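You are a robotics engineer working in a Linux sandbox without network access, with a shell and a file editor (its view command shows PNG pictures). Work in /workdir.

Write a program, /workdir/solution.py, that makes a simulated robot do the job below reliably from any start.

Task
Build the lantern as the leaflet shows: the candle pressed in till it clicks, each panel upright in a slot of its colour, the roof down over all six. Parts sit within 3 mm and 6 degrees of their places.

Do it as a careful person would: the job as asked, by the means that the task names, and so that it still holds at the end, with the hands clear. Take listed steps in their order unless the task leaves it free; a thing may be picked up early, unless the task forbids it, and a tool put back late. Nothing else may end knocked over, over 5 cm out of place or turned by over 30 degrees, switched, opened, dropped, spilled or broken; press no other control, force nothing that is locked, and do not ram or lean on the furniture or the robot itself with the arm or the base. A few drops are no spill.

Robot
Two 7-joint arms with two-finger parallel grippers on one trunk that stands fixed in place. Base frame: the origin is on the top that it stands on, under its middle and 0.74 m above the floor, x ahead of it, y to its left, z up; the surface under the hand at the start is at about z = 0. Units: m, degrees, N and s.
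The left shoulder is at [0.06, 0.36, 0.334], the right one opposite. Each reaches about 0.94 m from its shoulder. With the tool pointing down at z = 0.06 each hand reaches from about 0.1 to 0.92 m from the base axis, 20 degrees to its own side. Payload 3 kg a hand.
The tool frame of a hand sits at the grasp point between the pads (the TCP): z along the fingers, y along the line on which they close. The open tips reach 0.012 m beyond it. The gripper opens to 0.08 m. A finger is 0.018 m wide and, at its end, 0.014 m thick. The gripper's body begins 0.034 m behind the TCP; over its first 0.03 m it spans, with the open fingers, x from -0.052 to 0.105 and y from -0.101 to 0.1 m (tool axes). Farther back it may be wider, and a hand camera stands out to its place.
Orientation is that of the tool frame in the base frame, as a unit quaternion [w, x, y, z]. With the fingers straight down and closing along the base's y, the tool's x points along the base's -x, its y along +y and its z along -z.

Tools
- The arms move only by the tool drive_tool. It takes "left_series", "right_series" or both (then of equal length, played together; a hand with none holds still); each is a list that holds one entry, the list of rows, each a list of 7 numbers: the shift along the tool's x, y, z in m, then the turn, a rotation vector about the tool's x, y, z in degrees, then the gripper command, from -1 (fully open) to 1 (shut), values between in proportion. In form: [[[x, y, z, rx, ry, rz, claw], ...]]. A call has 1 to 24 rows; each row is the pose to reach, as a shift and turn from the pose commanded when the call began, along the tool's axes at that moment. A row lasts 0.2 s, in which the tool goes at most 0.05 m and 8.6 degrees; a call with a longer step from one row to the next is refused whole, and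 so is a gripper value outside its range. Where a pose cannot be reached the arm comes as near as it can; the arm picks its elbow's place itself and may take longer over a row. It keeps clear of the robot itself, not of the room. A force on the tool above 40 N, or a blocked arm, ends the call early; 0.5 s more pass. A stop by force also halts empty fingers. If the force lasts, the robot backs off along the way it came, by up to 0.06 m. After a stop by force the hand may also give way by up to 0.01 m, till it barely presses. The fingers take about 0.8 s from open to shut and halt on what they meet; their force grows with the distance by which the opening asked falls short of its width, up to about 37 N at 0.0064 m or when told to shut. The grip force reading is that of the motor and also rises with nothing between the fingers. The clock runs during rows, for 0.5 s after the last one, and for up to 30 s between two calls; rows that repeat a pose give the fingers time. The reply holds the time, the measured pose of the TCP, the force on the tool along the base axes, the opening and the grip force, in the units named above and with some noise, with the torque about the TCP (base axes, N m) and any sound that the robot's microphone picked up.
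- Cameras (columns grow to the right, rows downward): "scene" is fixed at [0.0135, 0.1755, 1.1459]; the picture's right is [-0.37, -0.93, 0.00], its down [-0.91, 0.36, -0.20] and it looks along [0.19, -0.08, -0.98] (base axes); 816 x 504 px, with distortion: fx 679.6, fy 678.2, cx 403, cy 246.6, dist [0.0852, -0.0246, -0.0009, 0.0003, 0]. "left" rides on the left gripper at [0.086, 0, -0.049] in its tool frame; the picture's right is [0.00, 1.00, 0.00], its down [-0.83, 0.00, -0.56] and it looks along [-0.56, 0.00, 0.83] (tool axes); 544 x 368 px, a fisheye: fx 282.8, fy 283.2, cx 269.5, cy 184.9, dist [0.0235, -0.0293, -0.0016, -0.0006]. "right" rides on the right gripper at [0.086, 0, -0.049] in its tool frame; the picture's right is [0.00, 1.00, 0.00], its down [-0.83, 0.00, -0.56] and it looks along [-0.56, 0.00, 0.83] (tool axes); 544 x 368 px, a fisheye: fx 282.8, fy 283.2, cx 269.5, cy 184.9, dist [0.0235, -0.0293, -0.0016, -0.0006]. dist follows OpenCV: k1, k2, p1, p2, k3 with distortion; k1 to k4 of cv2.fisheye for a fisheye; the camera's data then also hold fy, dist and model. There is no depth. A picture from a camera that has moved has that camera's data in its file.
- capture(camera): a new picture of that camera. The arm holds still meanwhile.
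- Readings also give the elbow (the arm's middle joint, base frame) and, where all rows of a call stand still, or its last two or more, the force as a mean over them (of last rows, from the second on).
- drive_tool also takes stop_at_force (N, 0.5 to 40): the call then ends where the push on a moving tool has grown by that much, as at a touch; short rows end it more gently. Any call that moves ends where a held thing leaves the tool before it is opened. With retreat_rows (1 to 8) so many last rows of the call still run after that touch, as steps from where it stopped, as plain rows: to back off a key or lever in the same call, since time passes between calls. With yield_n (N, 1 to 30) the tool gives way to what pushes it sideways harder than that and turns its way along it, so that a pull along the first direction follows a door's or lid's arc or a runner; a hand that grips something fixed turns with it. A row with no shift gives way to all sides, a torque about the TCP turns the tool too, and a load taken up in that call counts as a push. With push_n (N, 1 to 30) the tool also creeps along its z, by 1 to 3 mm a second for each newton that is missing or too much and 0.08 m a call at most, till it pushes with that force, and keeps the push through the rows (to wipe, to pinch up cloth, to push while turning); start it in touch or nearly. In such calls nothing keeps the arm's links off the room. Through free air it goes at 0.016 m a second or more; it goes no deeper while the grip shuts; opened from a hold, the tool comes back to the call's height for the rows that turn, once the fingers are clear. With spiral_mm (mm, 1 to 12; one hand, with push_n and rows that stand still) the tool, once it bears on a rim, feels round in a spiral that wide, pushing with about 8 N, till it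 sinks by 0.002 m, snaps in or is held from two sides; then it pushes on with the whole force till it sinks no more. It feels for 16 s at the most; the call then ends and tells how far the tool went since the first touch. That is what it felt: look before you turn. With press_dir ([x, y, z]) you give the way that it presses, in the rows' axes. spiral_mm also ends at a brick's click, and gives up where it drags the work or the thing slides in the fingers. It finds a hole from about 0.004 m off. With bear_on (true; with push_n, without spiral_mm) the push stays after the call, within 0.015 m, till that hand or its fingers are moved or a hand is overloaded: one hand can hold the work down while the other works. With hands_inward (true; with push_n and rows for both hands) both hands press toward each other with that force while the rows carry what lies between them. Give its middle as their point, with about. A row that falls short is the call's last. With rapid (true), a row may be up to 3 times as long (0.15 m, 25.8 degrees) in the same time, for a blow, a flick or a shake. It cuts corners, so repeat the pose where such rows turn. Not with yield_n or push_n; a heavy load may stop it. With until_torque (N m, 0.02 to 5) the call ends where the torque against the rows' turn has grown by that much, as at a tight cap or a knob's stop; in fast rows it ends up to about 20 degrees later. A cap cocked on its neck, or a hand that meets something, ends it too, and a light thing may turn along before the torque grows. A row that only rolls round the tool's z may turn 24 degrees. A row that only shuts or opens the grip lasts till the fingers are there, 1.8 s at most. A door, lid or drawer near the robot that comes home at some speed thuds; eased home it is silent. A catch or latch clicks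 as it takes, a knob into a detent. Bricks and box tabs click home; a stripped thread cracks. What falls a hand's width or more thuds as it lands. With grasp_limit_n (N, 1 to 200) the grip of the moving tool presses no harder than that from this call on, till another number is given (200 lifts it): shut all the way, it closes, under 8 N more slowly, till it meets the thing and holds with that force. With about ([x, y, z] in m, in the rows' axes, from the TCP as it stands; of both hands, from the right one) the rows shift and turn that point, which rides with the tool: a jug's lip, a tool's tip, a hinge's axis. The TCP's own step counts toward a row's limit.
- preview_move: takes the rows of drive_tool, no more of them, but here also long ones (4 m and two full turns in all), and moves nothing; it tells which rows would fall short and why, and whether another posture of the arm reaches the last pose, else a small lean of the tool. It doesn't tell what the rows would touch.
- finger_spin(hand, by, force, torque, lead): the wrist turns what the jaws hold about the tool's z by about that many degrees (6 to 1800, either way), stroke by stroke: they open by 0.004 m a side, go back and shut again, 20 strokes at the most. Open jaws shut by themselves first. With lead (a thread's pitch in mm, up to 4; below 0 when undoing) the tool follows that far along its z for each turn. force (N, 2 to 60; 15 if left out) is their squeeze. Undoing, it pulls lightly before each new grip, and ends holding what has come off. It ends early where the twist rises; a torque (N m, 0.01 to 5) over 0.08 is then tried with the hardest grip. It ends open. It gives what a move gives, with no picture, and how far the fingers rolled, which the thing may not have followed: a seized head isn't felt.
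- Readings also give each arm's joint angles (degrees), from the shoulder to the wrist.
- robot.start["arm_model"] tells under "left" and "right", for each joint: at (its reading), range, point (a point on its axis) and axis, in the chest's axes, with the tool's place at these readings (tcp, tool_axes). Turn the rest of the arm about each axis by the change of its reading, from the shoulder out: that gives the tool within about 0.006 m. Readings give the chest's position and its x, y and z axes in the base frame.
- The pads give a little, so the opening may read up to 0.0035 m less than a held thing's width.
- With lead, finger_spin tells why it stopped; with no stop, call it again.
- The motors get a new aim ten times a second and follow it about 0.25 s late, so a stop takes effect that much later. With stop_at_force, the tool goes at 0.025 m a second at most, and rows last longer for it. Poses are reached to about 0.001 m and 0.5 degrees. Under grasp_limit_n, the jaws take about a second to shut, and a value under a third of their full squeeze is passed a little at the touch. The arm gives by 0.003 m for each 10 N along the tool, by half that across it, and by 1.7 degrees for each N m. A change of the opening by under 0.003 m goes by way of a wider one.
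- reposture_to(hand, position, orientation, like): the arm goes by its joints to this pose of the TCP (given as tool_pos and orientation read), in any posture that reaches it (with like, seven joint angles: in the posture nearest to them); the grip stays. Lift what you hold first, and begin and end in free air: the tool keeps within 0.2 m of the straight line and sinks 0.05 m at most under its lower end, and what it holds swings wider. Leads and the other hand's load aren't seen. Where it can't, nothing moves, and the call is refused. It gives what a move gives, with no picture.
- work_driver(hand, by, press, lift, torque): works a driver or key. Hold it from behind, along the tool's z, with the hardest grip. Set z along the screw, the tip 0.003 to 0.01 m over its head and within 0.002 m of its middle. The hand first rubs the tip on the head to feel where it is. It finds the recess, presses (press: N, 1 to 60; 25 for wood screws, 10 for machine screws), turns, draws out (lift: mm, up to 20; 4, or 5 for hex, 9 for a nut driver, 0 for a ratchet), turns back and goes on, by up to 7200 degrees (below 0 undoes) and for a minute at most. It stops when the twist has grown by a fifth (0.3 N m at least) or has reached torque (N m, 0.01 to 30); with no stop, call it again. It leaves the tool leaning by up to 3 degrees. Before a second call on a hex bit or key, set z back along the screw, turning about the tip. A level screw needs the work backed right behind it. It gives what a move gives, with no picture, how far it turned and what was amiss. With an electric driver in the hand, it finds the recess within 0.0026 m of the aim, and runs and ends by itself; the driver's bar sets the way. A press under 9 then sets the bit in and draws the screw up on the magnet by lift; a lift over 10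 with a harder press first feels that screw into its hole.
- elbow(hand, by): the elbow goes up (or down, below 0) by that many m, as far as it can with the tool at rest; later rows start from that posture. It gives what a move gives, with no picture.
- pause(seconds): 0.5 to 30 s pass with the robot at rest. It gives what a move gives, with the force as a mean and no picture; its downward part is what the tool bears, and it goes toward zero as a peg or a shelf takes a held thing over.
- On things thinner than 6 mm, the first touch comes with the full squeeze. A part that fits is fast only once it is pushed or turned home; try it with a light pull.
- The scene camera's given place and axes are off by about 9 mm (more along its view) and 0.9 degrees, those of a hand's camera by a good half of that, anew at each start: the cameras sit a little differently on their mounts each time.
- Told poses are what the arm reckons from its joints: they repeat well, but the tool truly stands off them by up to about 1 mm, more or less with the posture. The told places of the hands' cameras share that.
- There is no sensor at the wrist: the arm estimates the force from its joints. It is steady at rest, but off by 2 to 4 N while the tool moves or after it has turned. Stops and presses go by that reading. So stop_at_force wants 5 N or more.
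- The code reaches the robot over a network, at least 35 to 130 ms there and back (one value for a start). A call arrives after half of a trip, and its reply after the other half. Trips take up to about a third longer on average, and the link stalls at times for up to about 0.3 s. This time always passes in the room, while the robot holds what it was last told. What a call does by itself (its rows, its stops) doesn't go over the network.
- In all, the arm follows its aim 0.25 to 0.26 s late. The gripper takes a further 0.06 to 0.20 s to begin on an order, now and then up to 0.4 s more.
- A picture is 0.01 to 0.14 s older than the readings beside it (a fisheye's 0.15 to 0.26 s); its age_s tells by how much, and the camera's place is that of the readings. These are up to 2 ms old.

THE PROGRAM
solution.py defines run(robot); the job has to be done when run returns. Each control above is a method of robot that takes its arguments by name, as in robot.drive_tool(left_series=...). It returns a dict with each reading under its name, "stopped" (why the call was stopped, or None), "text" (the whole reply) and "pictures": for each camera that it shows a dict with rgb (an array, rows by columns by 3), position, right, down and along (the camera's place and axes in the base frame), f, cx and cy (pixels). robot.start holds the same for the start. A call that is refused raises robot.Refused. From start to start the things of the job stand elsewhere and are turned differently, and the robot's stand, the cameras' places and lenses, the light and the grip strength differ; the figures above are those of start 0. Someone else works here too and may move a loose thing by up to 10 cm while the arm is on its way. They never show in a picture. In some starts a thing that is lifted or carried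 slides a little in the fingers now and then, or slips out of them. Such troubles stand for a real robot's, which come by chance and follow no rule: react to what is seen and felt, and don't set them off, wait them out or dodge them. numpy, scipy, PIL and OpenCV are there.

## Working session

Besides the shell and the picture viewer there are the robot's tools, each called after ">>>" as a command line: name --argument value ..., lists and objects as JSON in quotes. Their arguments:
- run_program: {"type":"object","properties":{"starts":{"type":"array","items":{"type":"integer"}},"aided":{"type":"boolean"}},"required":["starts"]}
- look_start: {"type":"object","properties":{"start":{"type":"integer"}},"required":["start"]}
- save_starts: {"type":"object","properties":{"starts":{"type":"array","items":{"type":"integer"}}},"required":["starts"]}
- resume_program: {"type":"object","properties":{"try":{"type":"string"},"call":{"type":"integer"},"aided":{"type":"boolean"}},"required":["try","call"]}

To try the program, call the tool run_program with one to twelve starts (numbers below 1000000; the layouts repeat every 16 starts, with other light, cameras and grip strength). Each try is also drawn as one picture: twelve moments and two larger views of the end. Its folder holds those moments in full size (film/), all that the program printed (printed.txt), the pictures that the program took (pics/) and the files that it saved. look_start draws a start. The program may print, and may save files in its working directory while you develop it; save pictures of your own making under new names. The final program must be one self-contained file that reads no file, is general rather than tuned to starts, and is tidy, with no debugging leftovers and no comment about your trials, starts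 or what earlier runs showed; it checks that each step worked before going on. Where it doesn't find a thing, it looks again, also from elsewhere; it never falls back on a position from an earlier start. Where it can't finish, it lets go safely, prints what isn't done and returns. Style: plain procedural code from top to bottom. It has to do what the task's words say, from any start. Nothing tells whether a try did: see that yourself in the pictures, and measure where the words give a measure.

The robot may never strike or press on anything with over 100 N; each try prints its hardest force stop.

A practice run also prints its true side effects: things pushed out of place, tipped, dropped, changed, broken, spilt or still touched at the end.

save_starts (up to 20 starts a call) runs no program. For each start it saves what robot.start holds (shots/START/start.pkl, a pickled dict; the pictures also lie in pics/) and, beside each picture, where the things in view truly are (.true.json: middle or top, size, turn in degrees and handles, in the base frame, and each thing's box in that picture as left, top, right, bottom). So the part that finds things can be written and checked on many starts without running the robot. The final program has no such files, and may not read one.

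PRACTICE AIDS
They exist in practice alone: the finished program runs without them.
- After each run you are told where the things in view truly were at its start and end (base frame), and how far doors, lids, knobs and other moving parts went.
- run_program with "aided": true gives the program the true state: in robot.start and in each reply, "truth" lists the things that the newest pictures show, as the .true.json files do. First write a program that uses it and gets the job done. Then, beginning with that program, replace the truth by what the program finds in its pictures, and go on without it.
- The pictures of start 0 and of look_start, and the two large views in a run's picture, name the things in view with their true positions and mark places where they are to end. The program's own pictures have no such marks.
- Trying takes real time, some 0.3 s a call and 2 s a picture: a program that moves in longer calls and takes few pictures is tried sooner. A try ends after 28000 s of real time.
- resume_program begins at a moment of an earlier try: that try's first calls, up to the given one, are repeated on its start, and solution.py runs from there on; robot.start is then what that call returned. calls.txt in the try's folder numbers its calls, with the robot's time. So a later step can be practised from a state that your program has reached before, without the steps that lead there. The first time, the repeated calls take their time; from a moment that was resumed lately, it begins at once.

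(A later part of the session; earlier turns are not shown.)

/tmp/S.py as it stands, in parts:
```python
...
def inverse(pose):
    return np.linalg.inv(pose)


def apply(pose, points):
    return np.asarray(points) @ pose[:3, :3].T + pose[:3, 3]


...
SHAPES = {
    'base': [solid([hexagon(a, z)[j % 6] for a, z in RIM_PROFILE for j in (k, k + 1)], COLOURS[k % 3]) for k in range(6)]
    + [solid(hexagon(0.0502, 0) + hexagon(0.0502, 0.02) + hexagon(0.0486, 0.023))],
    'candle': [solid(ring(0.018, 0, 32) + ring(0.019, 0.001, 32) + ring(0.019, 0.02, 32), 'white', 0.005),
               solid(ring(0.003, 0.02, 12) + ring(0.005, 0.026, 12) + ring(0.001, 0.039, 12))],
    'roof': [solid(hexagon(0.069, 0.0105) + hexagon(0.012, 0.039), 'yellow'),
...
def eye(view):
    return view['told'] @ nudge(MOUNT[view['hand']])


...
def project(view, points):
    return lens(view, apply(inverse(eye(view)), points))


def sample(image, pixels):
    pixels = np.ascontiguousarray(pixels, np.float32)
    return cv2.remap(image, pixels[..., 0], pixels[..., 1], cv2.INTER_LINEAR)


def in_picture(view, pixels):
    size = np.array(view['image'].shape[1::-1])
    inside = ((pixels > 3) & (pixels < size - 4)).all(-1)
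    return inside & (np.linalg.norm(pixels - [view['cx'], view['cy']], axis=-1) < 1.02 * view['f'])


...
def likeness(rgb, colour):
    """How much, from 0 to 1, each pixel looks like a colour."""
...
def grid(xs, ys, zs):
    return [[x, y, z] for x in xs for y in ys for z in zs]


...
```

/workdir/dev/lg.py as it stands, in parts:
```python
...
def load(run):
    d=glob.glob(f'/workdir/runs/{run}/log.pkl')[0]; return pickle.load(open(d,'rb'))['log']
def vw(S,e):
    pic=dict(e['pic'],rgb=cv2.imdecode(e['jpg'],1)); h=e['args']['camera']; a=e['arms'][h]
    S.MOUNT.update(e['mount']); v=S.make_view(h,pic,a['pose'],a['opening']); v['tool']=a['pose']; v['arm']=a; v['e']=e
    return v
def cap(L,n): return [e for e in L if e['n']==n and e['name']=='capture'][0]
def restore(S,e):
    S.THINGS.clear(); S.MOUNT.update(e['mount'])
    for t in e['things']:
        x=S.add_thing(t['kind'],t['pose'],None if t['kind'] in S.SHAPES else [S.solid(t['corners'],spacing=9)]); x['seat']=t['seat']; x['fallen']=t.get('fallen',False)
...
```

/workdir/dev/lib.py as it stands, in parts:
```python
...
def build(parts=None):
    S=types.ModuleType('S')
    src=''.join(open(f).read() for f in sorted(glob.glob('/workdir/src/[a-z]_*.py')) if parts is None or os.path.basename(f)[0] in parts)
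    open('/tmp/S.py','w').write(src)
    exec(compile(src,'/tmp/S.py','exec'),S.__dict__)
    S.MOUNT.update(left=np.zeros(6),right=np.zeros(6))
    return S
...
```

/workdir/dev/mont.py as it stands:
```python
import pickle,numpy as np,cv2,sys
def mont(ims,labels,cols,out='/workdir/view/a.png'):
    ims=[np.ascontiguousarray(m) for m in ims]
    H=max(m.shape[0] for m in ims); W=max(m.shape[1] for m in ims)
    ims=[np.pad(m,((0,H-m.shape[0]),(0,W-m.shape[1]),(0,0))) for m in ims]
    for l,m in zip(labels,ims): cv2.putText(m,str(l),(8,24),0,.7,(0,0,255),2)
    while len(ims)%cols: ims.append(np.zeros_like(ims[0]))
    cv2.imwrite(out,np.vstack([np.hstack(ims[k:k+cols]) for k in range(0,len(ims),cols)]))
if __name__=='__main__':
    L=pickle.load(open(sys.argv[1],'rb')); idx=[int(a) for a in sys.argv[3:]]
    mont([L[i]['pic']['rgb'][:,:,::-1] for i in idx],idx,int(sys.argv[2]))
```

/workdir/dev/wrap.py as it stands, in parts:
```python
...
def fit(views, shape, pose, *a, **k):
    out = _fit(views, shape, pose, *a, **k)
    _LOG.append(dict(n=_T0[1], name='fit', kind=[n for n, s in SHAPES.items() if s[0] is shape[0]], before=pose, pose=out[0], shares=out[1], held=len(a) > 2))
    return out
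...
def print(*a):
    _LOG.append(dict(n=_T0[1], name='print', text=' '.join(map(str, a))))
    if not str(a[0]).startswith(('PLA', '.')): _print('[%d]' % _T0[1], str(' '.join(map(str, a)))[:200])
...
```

View /workdir/runs/024_start110/film.png

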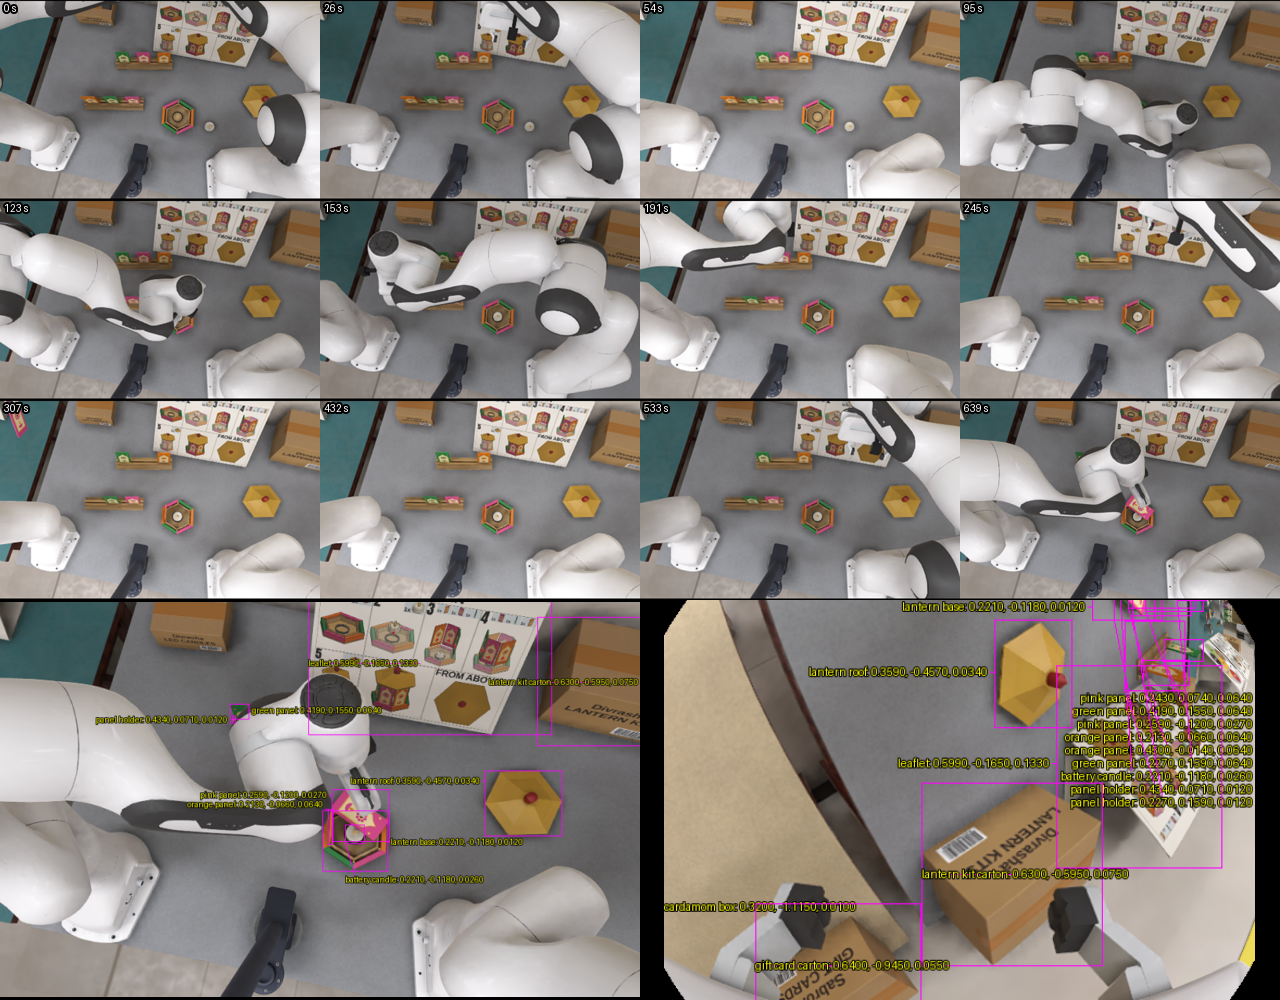

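```bash
cd /workdir/dev; python lg.py 024_start110 40 86 | cut -c1-260; python lg.py 024_start110 pics 3 80 85 89 107 132 139
```

```text
40 repos r [0.2621, -0.7815, 0.2764] F [-2.5, 2.6, 1.0] op 0.08 t 78.1  
41 repos l [0.3385, -0.2307, 0.14] F [1.1, 2.7, -1.3] op 0.053 t 82.8  
42 repos l [0.2062, -0.2566, 0.166] F [1.7, 3.2, -1.5] op 0.053 t 84.2  
43 drive l [0.2065, -0.2557, 0.0664] F [-0.9, -1.4, -0.5] op 0.053 t 89.2  
44 capture left
44    fit ['candle'] [ 206.2 -257.1   -0. ] -0.0 d [-0.3 -0.8 -0. ] [ 0.  0. -0.] [1.]
45 drive l [0.2071, -0.2573, 0.0511] F [-0.1, -1.2, 0.3] op 0.053 t 90.8  
46 drive l [0.2063, -0.2569, 0.0204] F [-1.3, 1.6, 0.3] op 0.053 t 93.1  
47 drive l [0.2063, -0.2569, 0.0203] F [-1.3, 1.4, 0.2] op 0.0366 t 94.8  
48 drive l [0.2056, -0.2567, 0.0512] F [-0.3, 2.5, -1.1] op 0.0366 t 96.2  
49 drive l [0.2064, -0.2566, 0.1662] F [-0.1, 1.9, 0.7] op 0.0366 t 97.8  
50 repos r [0.2911, -0.7817, 0.258] F [0.1, 1.9, 0.9] op 0.08 t 100.2  
51 repos l [0.2218, -0.1188, 0.166] F [0.4, 1.8, -0.2] op 0.0366 t 102.4  
52 drive l [0.2207, -0.119, 0.0718] F [-1.4, -1.0, -0.9] op 0.0366 t 107.2  
53 capture left
53    fit ['candle'] [ 221.3 -119.6   51.7] 6.6 d [ 0.5 -0.6  0.9] [ 0.1 -0.1  0. ] [0.81]
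53    >> .held candle [ 0.0005 -0.0006  0.0009] 0.13014539747966894 0.8125
53    fit ['base'] [ 221.3 -119.7   -0. ] 127.0 d [-0.5  0.3 -0. ] [ 0.  -0.   0.1] [0.58]
54 drive l [0.2212, -0.1188, 0.0561] F [0.2, 0.1, 0.2] op 0.0366 t 108.9  
55 drive l [0.2207, -0.1197, 0.0381] F [0.5, 1.0, 0.1] op 0.0366 t 110.6  
56 drive l [0.2201, -0.1186, 0.0268] F [0.6, -0.2, -0.9] op 0.0366 t 112.3 stopped in row 6 (left hand): the force on the tool passed its limit at 40 N (the readings are from after the stop); the commanded pose is now the measured one heard: snap | stops so fa
57 drive l [0.2204, -0.1191, 0.0273] F [0.8, -1.5, 0.2] op 0.0496 t 113.8  stops so far: 1, the hardest at 40 N
58 drive l [0.2211, -0.119, 0.0565] F [-1.1, -0.6, 0.8] op 0.0496 t 114.8  stops so far: 1, the hardest at 40 N
59 drive l [0.2207, -0.1189, 0.0705] F [0.2, -0.8, -0.7] op 0.0496 t 116.0  stops so far: 1, the hardest at 40 N
60 capture left
61 drive l [0.2202, -0.1191, 0.1697] F [0.0, -1.1, -0.6] op 0.0496 t 117.3  stops so far: 1, the hardest at 40 N
61    >> PLAN orange [0.21  0.242] right 3.4
62 drive r [0.2911, -0.7817, 0.258] F [-0.1, 1.2, 2.9] op 0.0245 t 122.7  stops so far: 1, the hardest at 40 N
63 repos l [0.3988, 0.0537, 0.2996] F [0.4, -2.5, 0.8] op 0.0496 t 125.1  stops so far: 1, the hardest at 40 N
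64 repos l [0.5271, 0.4405, 0.3547] F [-1.2, -2.6, 1.1] op 0.0496 t 127.4  stops so far: 1, the hardest at 40 N
65 repos l [0.2904, 0.7816, 0.2574] F [-3.2, -2.3, 1.0] op 0.0496 t 129.9  stops so far: 1, the hardest at 40 N
66 repos r [0.4776, -0.6102, 0.393] F [0.7, 3.6, 0.0] op 0.0245 t 132.5  stops so far: 1, the hardest at 40 N
67 repos r [0.5005, -0.3627, 0.5547] F [-0.7, 1.3, -3.0] op 0.0245 t 134.5  stops so far: 1, the hardest at 40 N
68 repos r [0.5006, -0.0103, 0.4133] F [3.1, 1.4, -1.3] op 0.0245 t 137.2  stops so far: 1, the hardest at 40 N
69 repos r [0.2374, 0.2473, 0.2466] F [-0.1, 1.4, -2.0] op 0.0245 t 139.2  stops so far: 1, the hardest at 40 N
70 drive r [0.238, 0.2488, 0.1528] F [-0.9, -0.2, 0.0] op 0.0245 t 144.7  stops so far: 1, the hardest at 40 N
71 capture right
71    fit ['orange'] [211.4 242.6   6. ] 101.0 d [-0.2 -1.6  0. ] [-0.2 -0.  -0.1] [0.88]
72 drive r [0.2117, 0.243, 0.1368] F [-1.6, 0.9, -0.2] op 0.0245 t 147.1  stops so far: 1, the hardest at 40 N
73 drive r [0.2115, 0.2424, 0.1073] F [3.4, -1.7, 1.2] op 0.0245 t 149.1  stops so far: 1, the hardest at 40 N
74 drive r [0.2115, 0.2424, 0.1074] F [2.9, 0.7, 2.0] op 0.0034 t 150.3  stops so far: 1, the hardest at 40 N
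75 drive r [0.211, 0.2421, 0.1374] F [3.7, 0.0, 1.8] op 0.0034 t 151.7  stops so far: 1, the hardest at 40 N
76 drive r [0.2395, 0.2475, 0.2471] F [1.8, 1.3, 1.3] op 0.0034 t 153.3  stops so far: 1, the hardest at 40 N
77 repos r [0.2386, 0.169, 0.2649] F [3.2, 0.6, -0.3] op 0.0034 t 156.0  stops so far: 1, the hardest at 40 N
78 repos r [0.242, 0.0561, 0.2514] F [3.4, 0.8, 0.4] op 0.0034 t 159.0  stops so far: 1, the hardest at 40 N
79 repos r [0.2116, -0.0402, 0.2464] F [2.3, -2.0, 0.9] op 0.0034 t 162.0  stops so far: 1, the hardest at 40 N
80 drive r [0.2119, -0.0399, 0.1527] F [-0.9, -0.6, 1.1] op 0.0034 t 166.7  stops so far: 1, the hardest at 40 N
81 capture right
81    fit ['orange'] [212.4 -40.2  51.2] -173.1 d [0.  0.4 0. ] [ 0. -0.  0.] [0.71]
81    >> .held orange [ 0.0006  0.0004 -0.0007] 0.2510302914415482 0.9835492610931394
81    fit ['base'] [ 221.1 -118.8   -0. ] 126.9 d [ 0.9 -0.3 -0. ] [ 0.  -0.  -0.1] [0.75]
82 drive r [0.2145, -0.0665, 0.138] F [-2.0, 1.7, 1.1] op 0.0034 t 169.2  stops so far: 1, the hardest at 40 N
83 drive r [0.2147, -0.0674, 0.1299] F [2.1, -1.1, -0.9] op 0.0034 t 170.6  stops so far: 1, the hardest at 40 N
84 drive r [0.216, -0.066, 0.1076] F [0.3, 0.1, 1.1] op 0.0034 t 173.2 stopped in row 10 (right hand): the force on the tool changed by as much as was asked; the commanded pose now lies on the row's line, as far along as the tool got stops so far: 1, the harde
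85 capture right
85    fit ['base'] [ 221.1 -118.7   -0. ] 126.9 d [ 0.1 -0.1  0. ] [0. 0. 0.] [0.73]
86 drive r [0.216, -0.0661, 0.1075] F [-0.4, -0.2, 0.2] op 0.0154 t 174.9  stops so far: 1, the hardest at 40 NTraceback (most recent call last):
  File "/workdir/dev/lg.py", line 29, in <module>
    S=build('ab'); ns=list(map(int,a[2:])); mont([cv2.imdecode(cap(L,n)['jpg'],1)[:,:,::-1] for n in ns],ns,int(a[1]))
                                                               ~~~^^^^^
  File "/workdir/dev/lg.py", line 8, in cap
    def cap(L,n): return [e for e in L if e['n']==n and e['name']=='capture'][0]
                         ~~~~~~~~~~~~~~~~~~~~~~~~~~~~~~~~~~~~~~~~~~~~~~~~~~~~^^^
IndexError: list index out of range
```

```bash
cd /workdir/dev; python lg.py 024_start110 pics 3 81 85 89 107 132 139; cat lg.py
```

```text
from lib import *
def load(run):
    d=glob.glob(f'/workdir/runs/{run}/log.pkl')[0]; return pickle.load(open(d,'rb'))['log']
def vw(S,e):
    pic=dict(e['pic'],rgb=cv2.imdecode(e['jpg'],1)); h=e['args']['camera']; a=e['arms'][h]
    S.MOUNT.update(e['mount']); v=S.make_view(h,pic,a['pose'],a['opening']); v['tool']=a['pose']; v['arm']=a; v['e']=e
    return v
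def cap(L,n): return [e for e in L if e['n']==n and e['name']=='capture'][0]
def restore(S,e):
    S.THINGS.clear(); S.MOUNT.update(e['mount'])
    for t in e['things']:
        x=S.add_thing(t['kind'],t['pose'],None if t['kind'] in S.SHAPES else [S.solid(t['corners'],spacing=9)]); x['seat']=t['seat']; x['fallen']=t.get('fallen',False)
def show(L,a=0,b=9999,moves=True):
    for e in L:
        if not a<=e['n']<=b: continue
        if e['name']=='print': print(e['n'],'   >>',e['text'])
        elif e['name']=='fit':
            d=np.linalg.inv(e['before'])@e['pose']; from scipy.spatial.transform import Rotation as R
            print(e['n'],'   fit',e['kind'],(e['pose'][:3,3]*1e3).round(1),yaw(e['pose']),'d',(d[:3,3]*1e3).round(1),R.from_matrix(d[:3,:3]).as_rotvec(degrees=True).round(1),e['shares'].round(2))
        elif 'refused' in e: print(e['n'],e['name'],'REFUSED',e['refused'])
        elif e['name']=='capture':
            if moves: print(e['n'],'capture',e['args']['camera'])
        elif moves or e['odd'] or e['reply']['stopped']:
            r=e['reply']; h=e['args'].get('hand') or ('left' if 'left_series' in e['args'] else 'right')
            print(e['n'],e['name'][:5],h[0],r[h+'_tool_pos'],'F',r[h+'_ft_force'],'op',r[h+'_opening'],'t',r['clock'],r['stopped'] or '',' | '.join(e['odd'])[:220])
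if __name__=='__main__':
    L=load(sys.argv[1]); a=sys.argv[2:]
    if a and a[0]=='pics':
        S=build('ab'); ns=list(map(int,a[2:])); mont([cv2.imdecode(cap(L,n)['jpg'],1)[:,:,::-1] for n in ns],ns,int(a[1]))
    elif a: show(L,int(a[0]),int(a[1]))
    else: show(L,moves=False)
```

View /workdir/view/a.png

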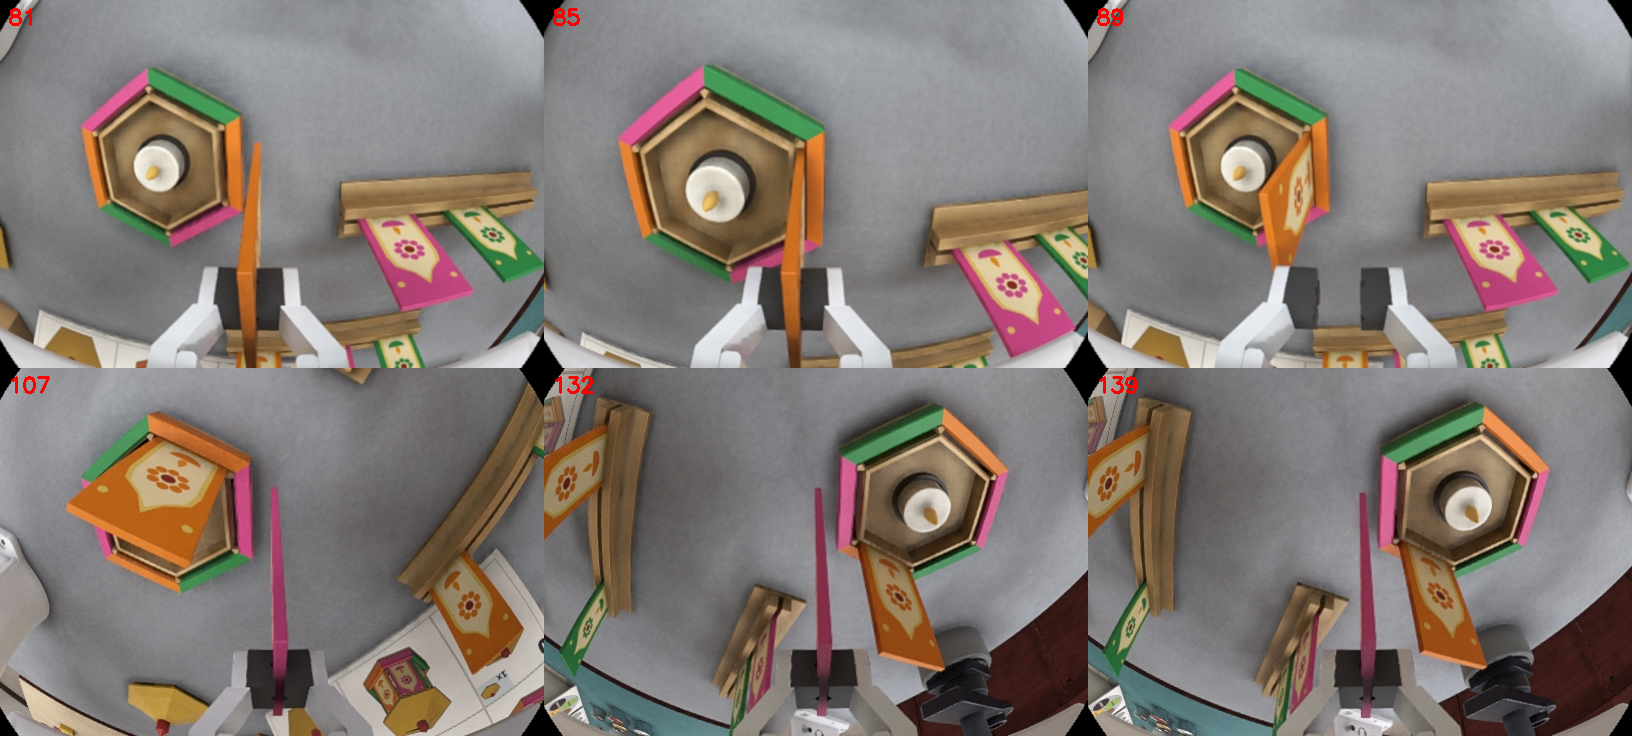

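```bash
cd /workdir/dev; cat lib.py; cat > z1.py <<'E'
from lg import *
S=build('abcdef'); L=load(sys.argv[1]); ims=[]
for n in map(int,sys.argv[2:]):
    e=cap(L,n); restore(S,e); v=vw(S,e); ld=v['arm']['load']
    im=cv2.resize(np.ascontiguousarray(v['rgb'][80:,200:340]),None,fx=3.5,fy=3.5,interpolation=cv2.INTER_CUBIC)
    for p in S.project(v,S.apply(v['tool']@ld['in_hand'],S.grid((-.027,.027),[0],(0,.115)))):
        q=((p-[200,80]+.5)*3.5-.5).round().astype(int); cv2.line(im,(q[0]-40,q[1]),(q[0]-20,q[1]),(0,255,255),1); cv2.line(im,(q[0]+20,q[1]),(q[0]+40,q[1]),(0,255,255),1)
    ims.append(im)
mont(ims,sys.argv[2:],len(ims))
E
python z1.py 024_start110 81 107 132 139
```

```text
import types,glob,numpy as np,cv2,pickle,json,os,sys
from mont import mont
np.set_printoptions(precision=3,suppress=True,linewidth=200)
def build(parts=None):
    S=types.ModuleType('S')
    src=''.join(open(f).read() for f in sorted(glob.glob('/workdir/src/[a-z]_*.py')) if parts is None or os.path.basename(f)[0] in parts)
    open('/tmp/S.py','w').write(src)
    exec(compile(src,'/tmp/S.py','exec'),S.__dict__)
    S.MOUNT.update(left=np.zeros(6),right=np.zeros(6))
    return S
def scene_px(p,pts):
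    R=np.array([p[k] for k in ('right','down','along')]); c=(np.array(pts)-p['position'])@R.T
    uv,_=cv2.projectPoints(c,np.zeros(3),np.zeros(3),np.array([[p['f'],0,p['cx']],[0,p['fy'],p['cy']],[0,0,1]]),np.array(p['dist']))
    return uv[:,0],c[:,2]
def view_of(S,hand,pic,opening=0.08,tool=None):
    from scipy.spatial.transform import Rotation as R
    pic={k:(np.array(v) if isinstance(v,list) else v) for k,v in pic.items()}
    if tool is None:
        cam=S.frame(pic['position'],R.from_matrix(np.array([pic[k] for k in ('right','down','along')]).T).as_matrix())
        C=S.frame([.086,0,-.049],R.from_matrix(np.array([[0,1,0],[-.827,0,-.562],[-.562,0,.827]]).T).as_matrix())
        tool=cam@np.linalg.inv(C)
    v=S.make_view(hand,pic,tool,opening); v['tool']=tool
    return v
def draw(S,view,items,zoom=2,crop=None,others=(),fingers=True):
    im=np.clip(view['image'][:,:,::-1],0,255).astype(np.uint8)
    im=cv2.resize(im,None,fx=zoom,fy=zoom,interpolation=cv2.INTER_CUBIC); allp=[]
    for shape,T in items:
        pts,uv,n,col=S.outline(view,shape,T,[(t['shape'],t['pose']) for t in others])
        if not len(uv): continue
        allp.append(uv); sh,found=S.find_edges(view,uv,n,col,2)
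        for p,s,f in zip(uv,sh,found):
            q=((p+0.5)*zoom-0.5)*16
            cv2.circle(im,(int(q[0]),int(q[1])),18,(255,255,0) if f and abs(s)<1.2 else (0,0,255),-1,cv2.LINE_AA,4)
    if fingers:
        for shape,T in view['fingers']:
            for part in shape: cv2.polylines(im,[cv2.convexHull((S.project(view,S.apply(T,part['corners']))*zoom).astype(np.int32))],True,(0,255,255),1)
    if crop and allp:
        uv=np.vstack(allp); x0,y0=(np.maximum(uv.min(0)-15,0)*zoom).astype(int); x1,y1=((uv.max(0)+15)*zoom).astype(int)
        im=im[y0:y1,x0:x1]; z=min(crop/im.shape[0],crop/im.shape[1]); im=cv2.resize(im,None,fx=z,fy=z)
    return im
def yaw(T): return round(float(np.degrees(np.arctan2(T[1,0],T[0,0]))),1)
```

View /workdir/view/a.png

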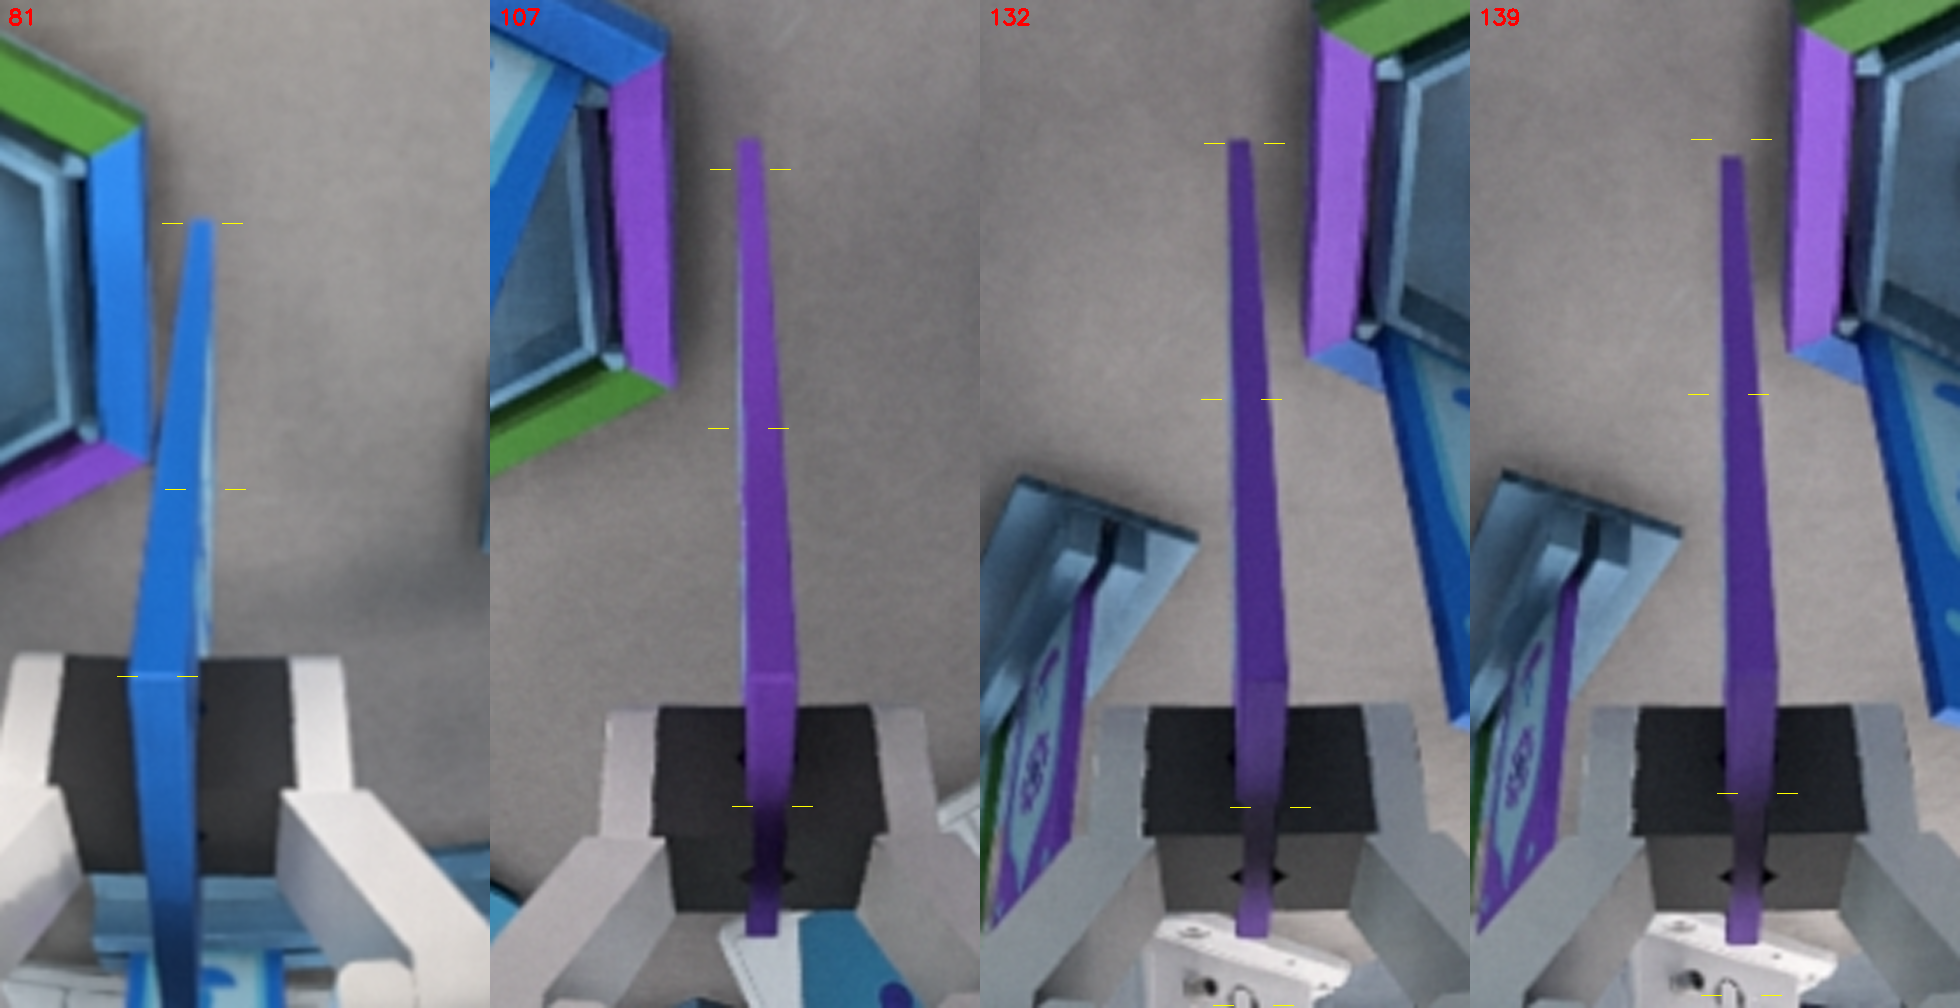

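```bash
cd /workdir/dev; cat > hp_collect.py <<'E'
from lg import *
out=[]
for d in sorted(glob.glob('/workdir/runs/*/log.pkl')):
    r=d.split('/')[-2]
    try: L=load(r)
    except Exception as x: print(r,x); continue
    for i,e in enumerate(L):
        if e['name']=='capture' and 'arms' in e:
            ld=e['arms'][e['args']['camera']]['load']
            if ld and ld['kind'] in('pink','green','orange') and abs(ld['in_hand'][2,2])>.5:
                pr=[f for f in L[i+1:i+6] if f['n']==e['n'] and f['name']=='print' and f['text'].startswith('.held')]
                if pr:
                    e=dict(e); e['arms']={h:{k:v for k,v in a.items() if k in('pose','opening','load')} for h,a in e['arms'].items()}
                    e.pop('reply',None); out.append((r,e,pr[0]['text']))
pickle.dump(out,open('/workdir/dev/held.pkl','wb')); print(len(out))
from collections import Counter
print(Counter(r for r,_,_ in out))
E
python hp_collect.py; cat mont.py
```

```text
002_start0 list indices must be integers or slices, not str
005_start0 list indices must be integers or slices, not str
157
Counter({'024_start110': 20, '022_start101': 12, '022_start103': 7, '018_start4': 6, '018_start5': 6, '018_start8': 6, '018_start9': 6, '020_start11': 6, '020_start12': 6, '020_start14': 6, '020_start2': 6, '020_start6': 6, '020_start7': 6, '022_start100': 6, '022_start102': 6, '022_start104': 6, '022_start105': 6, '024_start106': 6, '024_start107': 6, '024_start108': 6, '024_start109': 6, '024_start111': 6, '018_start0': 2, '023_start101': 2})
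import pickle,numpy as np,cv2,sys
def mont(ims,labels,cols,out='/workdir/view/a.png'):
    ims=[np.ascontiguousarray(m) for m in ims]
    H=max(m.shape[0] for m in ims); W=max(m.shape[1] for m in ims)
    ims=[np.pad(m,((0,H-m.shape[0]),(0,W-m.shape[1]),(0,0))) for m in ims]
    for l,m in zip(labels,ims): cv2.putText(m,str(l),(8,24),0,.7,(0,0,255),2)
    while len(ims)%cols: ims.append(np.zeros_like(ims[0]))
    cv2.imwrite(out,np.vstack([np.hstack(ims[k:k+cols]) for k in range(0,len(ims),cols)]))
if __name__=='__main__':
    L=pickle.load(open(sys.argv[1],'rb')); idx=[int(a) for a in sys.argv[3:]]
    mont([L[i]['pic']['rgb'][:,:,::-1] for i in idx],idx,int(sys.argv[2]))
```

```bash
cd /workdir/dev; cat > hp1.py <<'E'
from lg import *
S=build('abcdef'); H=pickle.load(open('held.pkl','rb')); ims=[]
sel=H[int(sys.argv[1])::int(sys.argv[2])][:32]
for r,e,t in sel:
    v=vw(S,e); ld=v['arm']['load']; P=v['tool']@ld['in_hand']
    near=0.027*np.sign(S.apply(S.inverse(P),S.eye(v)[:3,3])[0])
    px=S.project(v,S.apply(P,[[near,0,.115],[-near,0,.115]])); c=int(px[0,0])
    im=cv2.resize(np.ascontiguousarray(v['rgb'][220:,c-18:c+18,::-1]),None,fx=3.3,fy=3.3,interpolation=cv2.INTER_CUBIC)
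    for p in px:
        y=int((p[1]-220+.5)*3.3); cv2.line(im,(0,y),(15,y),(0,255,255),1)
    ims.append(im)
mont(ims,['']*len(ims),16)
E
python hp1.py 0 5
```

```text
(no output)
```

View /workdir/view/a.png

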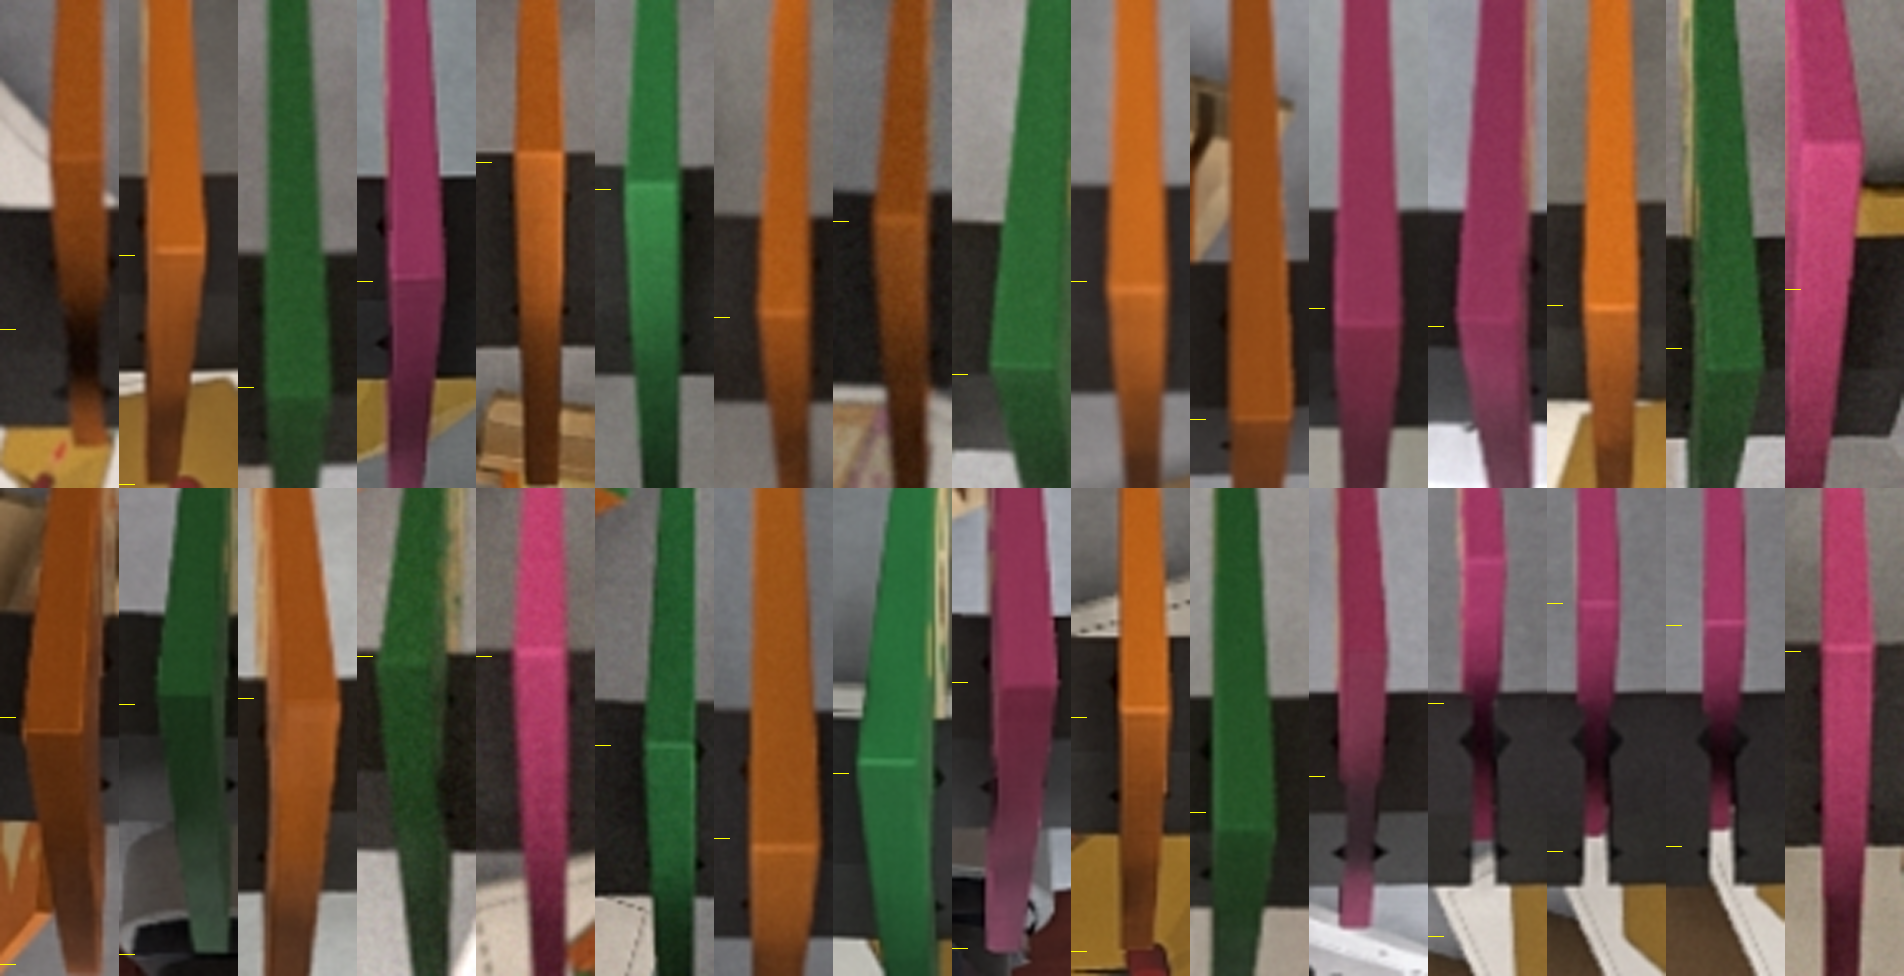

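```bash
cd /workdir/dev; cat > hp2.py <<'E'
from lg import *
from scipy.ndimage import gaussian_filter1d as G
S=build('abcdef'); H=pickle.load(open('held.pkl','rb')); D=[]
for r,e,t in H:
    v=vw(S,e); ld=v['arm']['load']; tool=v['tool']; kind=ld['kind']
    pose,sh=S.fit([v],S.SHAPES[kind],tool@ld['in_hand'],freedom=S.ACROSS_PADS,pivot=tool,reaches=(6,4,3,2))
    near=0.027*np.sign(S.apply(S.inverse(pose),S.eye(v)[:3,3])[0])
    px=S.project(v,S.apply(pose,S.grid([near],[0],np.arange(-0.25,0.135,0.0002)))); px=px[S.in_picture(v,px)]
    px=np.stack([np.interp(np.arange(px[0,1],px[-1,1],.25),px[:,1],px[:,k]) for k in (0,1)],1)
    strip=np.stack([S.sample(v['image'],px[None]+[k,0])[0] for k in np.arange(-16,16.1,.5)],1)
    ex=S.project(v,S.apply(pose,[[near,0,0],[near,0,.115],[-near,0,.115]]))
    D.append(dict(run=r,n=e['n'],kind=kind,px=px,strip=strip,ex=ex,text=t))
pickle.dump(D,open('strips.pkl','wb'))
E
python hp2.py; cat > hp3.py <<'E'
from lib import *
from scipy.ndimage import gaussian_filter1d as G
S=build('ab'); D=pickle.load(open('strips.pkl','rb')); R=[]
def detect(d,half=3,s1=2,s2=10,floor=60):
    rows=d['px'][:,1]; rgb=d['strip'][:,32-2*half:33+2*half].mean(1); like=S.likeness(rgb,d['kind'])
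    g=G(rgb,s1,axis=0,order=1)-G(rgb,s2,axis=0,order=1)
    sharp=np.linalg.norm(g,axis=1)*4*100/(floor+rgb.sum(1))
    ok=np.minimum(np.roll(like,16),np.roll(like,-16))*like
    sc=sharp*ok*(rows>d['ex'][1,1]-75)*(rows<d['ex'][1,1]+25); sc[-12:]=0
    k=sc.argmax(); other=sc*(np.abs(rows-rows[k])>5)
    return rows[k]-d['ex'][1,1],sc[k],sc[k]/other.max(),rows[other.argmax()]-d['ex'][1,1]
if __name__=='__main__':
  for i,d in enumerate(D):
    o=detect(d); R.append(o)
    if o[2]<2 or abs(o[0])>7: print(i,d['run'],d['n'],d['kind'],np.round(o,2),d['text'][6:50])
  R=np.array(R); print(np.percentile(R[:,2],[0,5,25,50]))
E
python hp3.py
```

```text
0 018_start0 88 orange [-50.49   2.41   2.83 -32.74] orange [-0.0032  0.0004 -0.0033] 1.834044565
1 018_start0 125 orange [-40.62   2.27   3.52 -18.62] orange [-0.0001  0.0002 -0.0001] 0.145362774
10 018_start5 166 green [  3.28   1.86   1.69 -45.97] green [0.0004 0.0001 0.0006] 0.2524152651173
23 018_start9 167 orange [-0.86  1.39  1.7   4.39] orange [-0.0002  0.0003 -0.0002] 0.193156540
46 020_start2 206 orange [-3.72  1.97  1.66  6.78] orange [-0.001   0.0001 -0.0012] 0.544072077
48 020_start2 250 green [-0.35  1.47  1.32 -5.6 ] green [-0.0002  0.0003  0.0007] 0.0724256543
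49 020_start2 272 pink [  3.4    1.82   1.95 -39.1 ] pink [ 0.0006 -0.0002  0.0011] 0.39073010121
53 020_start6 279 orange [8.64 2.59 5.05 2.14] orange [0.0021 0.0009 0.0014] 1.226519782379
58 020_start7 197 green [ 7.13  1.62  2.31 -5.37] green [-0.0006  0.0003  0.002 ] 0.1806282557
69 022_start101 121 pink [ 1.54  2.47  1.53 22.29] pink [0.0002 0.0006 0.0003] 0.21611275497693
72 022_start101 187 pink [-11.08   3.08   1.04 -44.58] pink [ 0.0152 -0.0023 -0.0037] 8.13520002387
73 022_start101 194 pink [-43.39   2.81   1.92  15.11] pink [-0.0072  0.0003  0.0061] 3.75925887519
74 022_start101 201 pink [-54.35   3.29   3.59   0.65] pink [ 0.0096  0.0003 -0.0048] 5.21617962801
75 022_start101 208 pink [-44.52   2.61   1.76  -3.02] pink [-0.0088 -0.0002  0.0036] 4.76494781223
76 022_start101 215 pink [-42.9    2.93   1.5    0.85] pink [ 0.0118  0.0003 -0.0029] 6.41264115021
77 022_start101 222 pink [-41.59   2.06   2.16  14.66] pink [-0.0058 -0.      0.0041] 3.20717516295
78 022_start101 229 pink [-45.25   2.72   1.98  -0.75] pink [ 0.01    0.0001 -0.003 ] 5.58279532533
79 022_start101 236 pink [-41.23   3.84   5.52 -51.73] pink [0.0022 0.0001 0.0006] 1.17544937106180
81 022_start102 104 pink [-11.97   1.99   3.86  18.78] pink [ 0.0022  0.0011 -0.0041] 1.25998625899
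83 022_start102 149 orange [ -9.82   3.75   6.35 -15.07] orange [ 0.0025  0.0002 -0.0035] 1.440408606
90 022_start103 155 orange [0.5  1.12 1.28 7.25] orange [ 0.0009 -0.0006 -0.0001] 0.524488785
95 022_start104 135 green [ 2.93  1.87  1.63 -4.07] green [0.0006 0.0012 0.0005] 0.3896005240943
102 022_start105 164 orange [  2.58   1.67   1.7  -27.42] orange [ 0.0013 -0.0006  0.0002] 0.747788715
132 024_start110 107 pink [-38.24   2.65   3.03  -1.74] pink [ 0.0052 -0.0004 -0.0022] 2.95611571754
133 024_start110 132 pink [-35.5    1.55   2.91 -20.  ] pink [ 0.0002  0.0004 -0.0014] 0.24235696057
134 024_start110 139 pink [-35.44   0.6    1.3   -7.94] pink [-0.0029 -0.0002  0.001 ] 1.62551387304
135 024_start110 146 pink [ -3.83   0.64   1.21 -37.08] pink [-0.0048  0.0002  0.0017] 2.68742366074
136 024_start110 153 pink [-18.16   0.55   1.08 -11.91] pink [-0.0036 -0.0002  0.002 ] 1.98763877504
137 024_start110 179 pink [-25.19   3.42   1.32 -65.94] pink [ 0.0012  0.0005 -0.0081] 0.48424448285
139 024_start110 228 pink [ -1.14   2.11   1.24 -36.39] pink [0.001  0.0005 0.0005] 0.50615614798542
140 024_start110 251 pink [-44.52   2.31   1.37  -6.27] pink [-0.0011  0.0002 -0.001 ] 0.61949663231
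141 024_start110 276 pink [-38.5    0.47   1.23 -52.  ] pink [-0.0111 -0.0017 -0.0091] 5.77358537098
143 024_start110 310 pink [  2.78   0.61   1.25 -14.22] pink [ 0.0137 -0.0001  0.0006] 6.64478403367
156 024_start111 212 green [ -2.34   0.98   1.96 -48.34] green [-0.0014  0.0001 -0.0002] 0.8545199940
[1.043 1.314 2.753 3.808]
```

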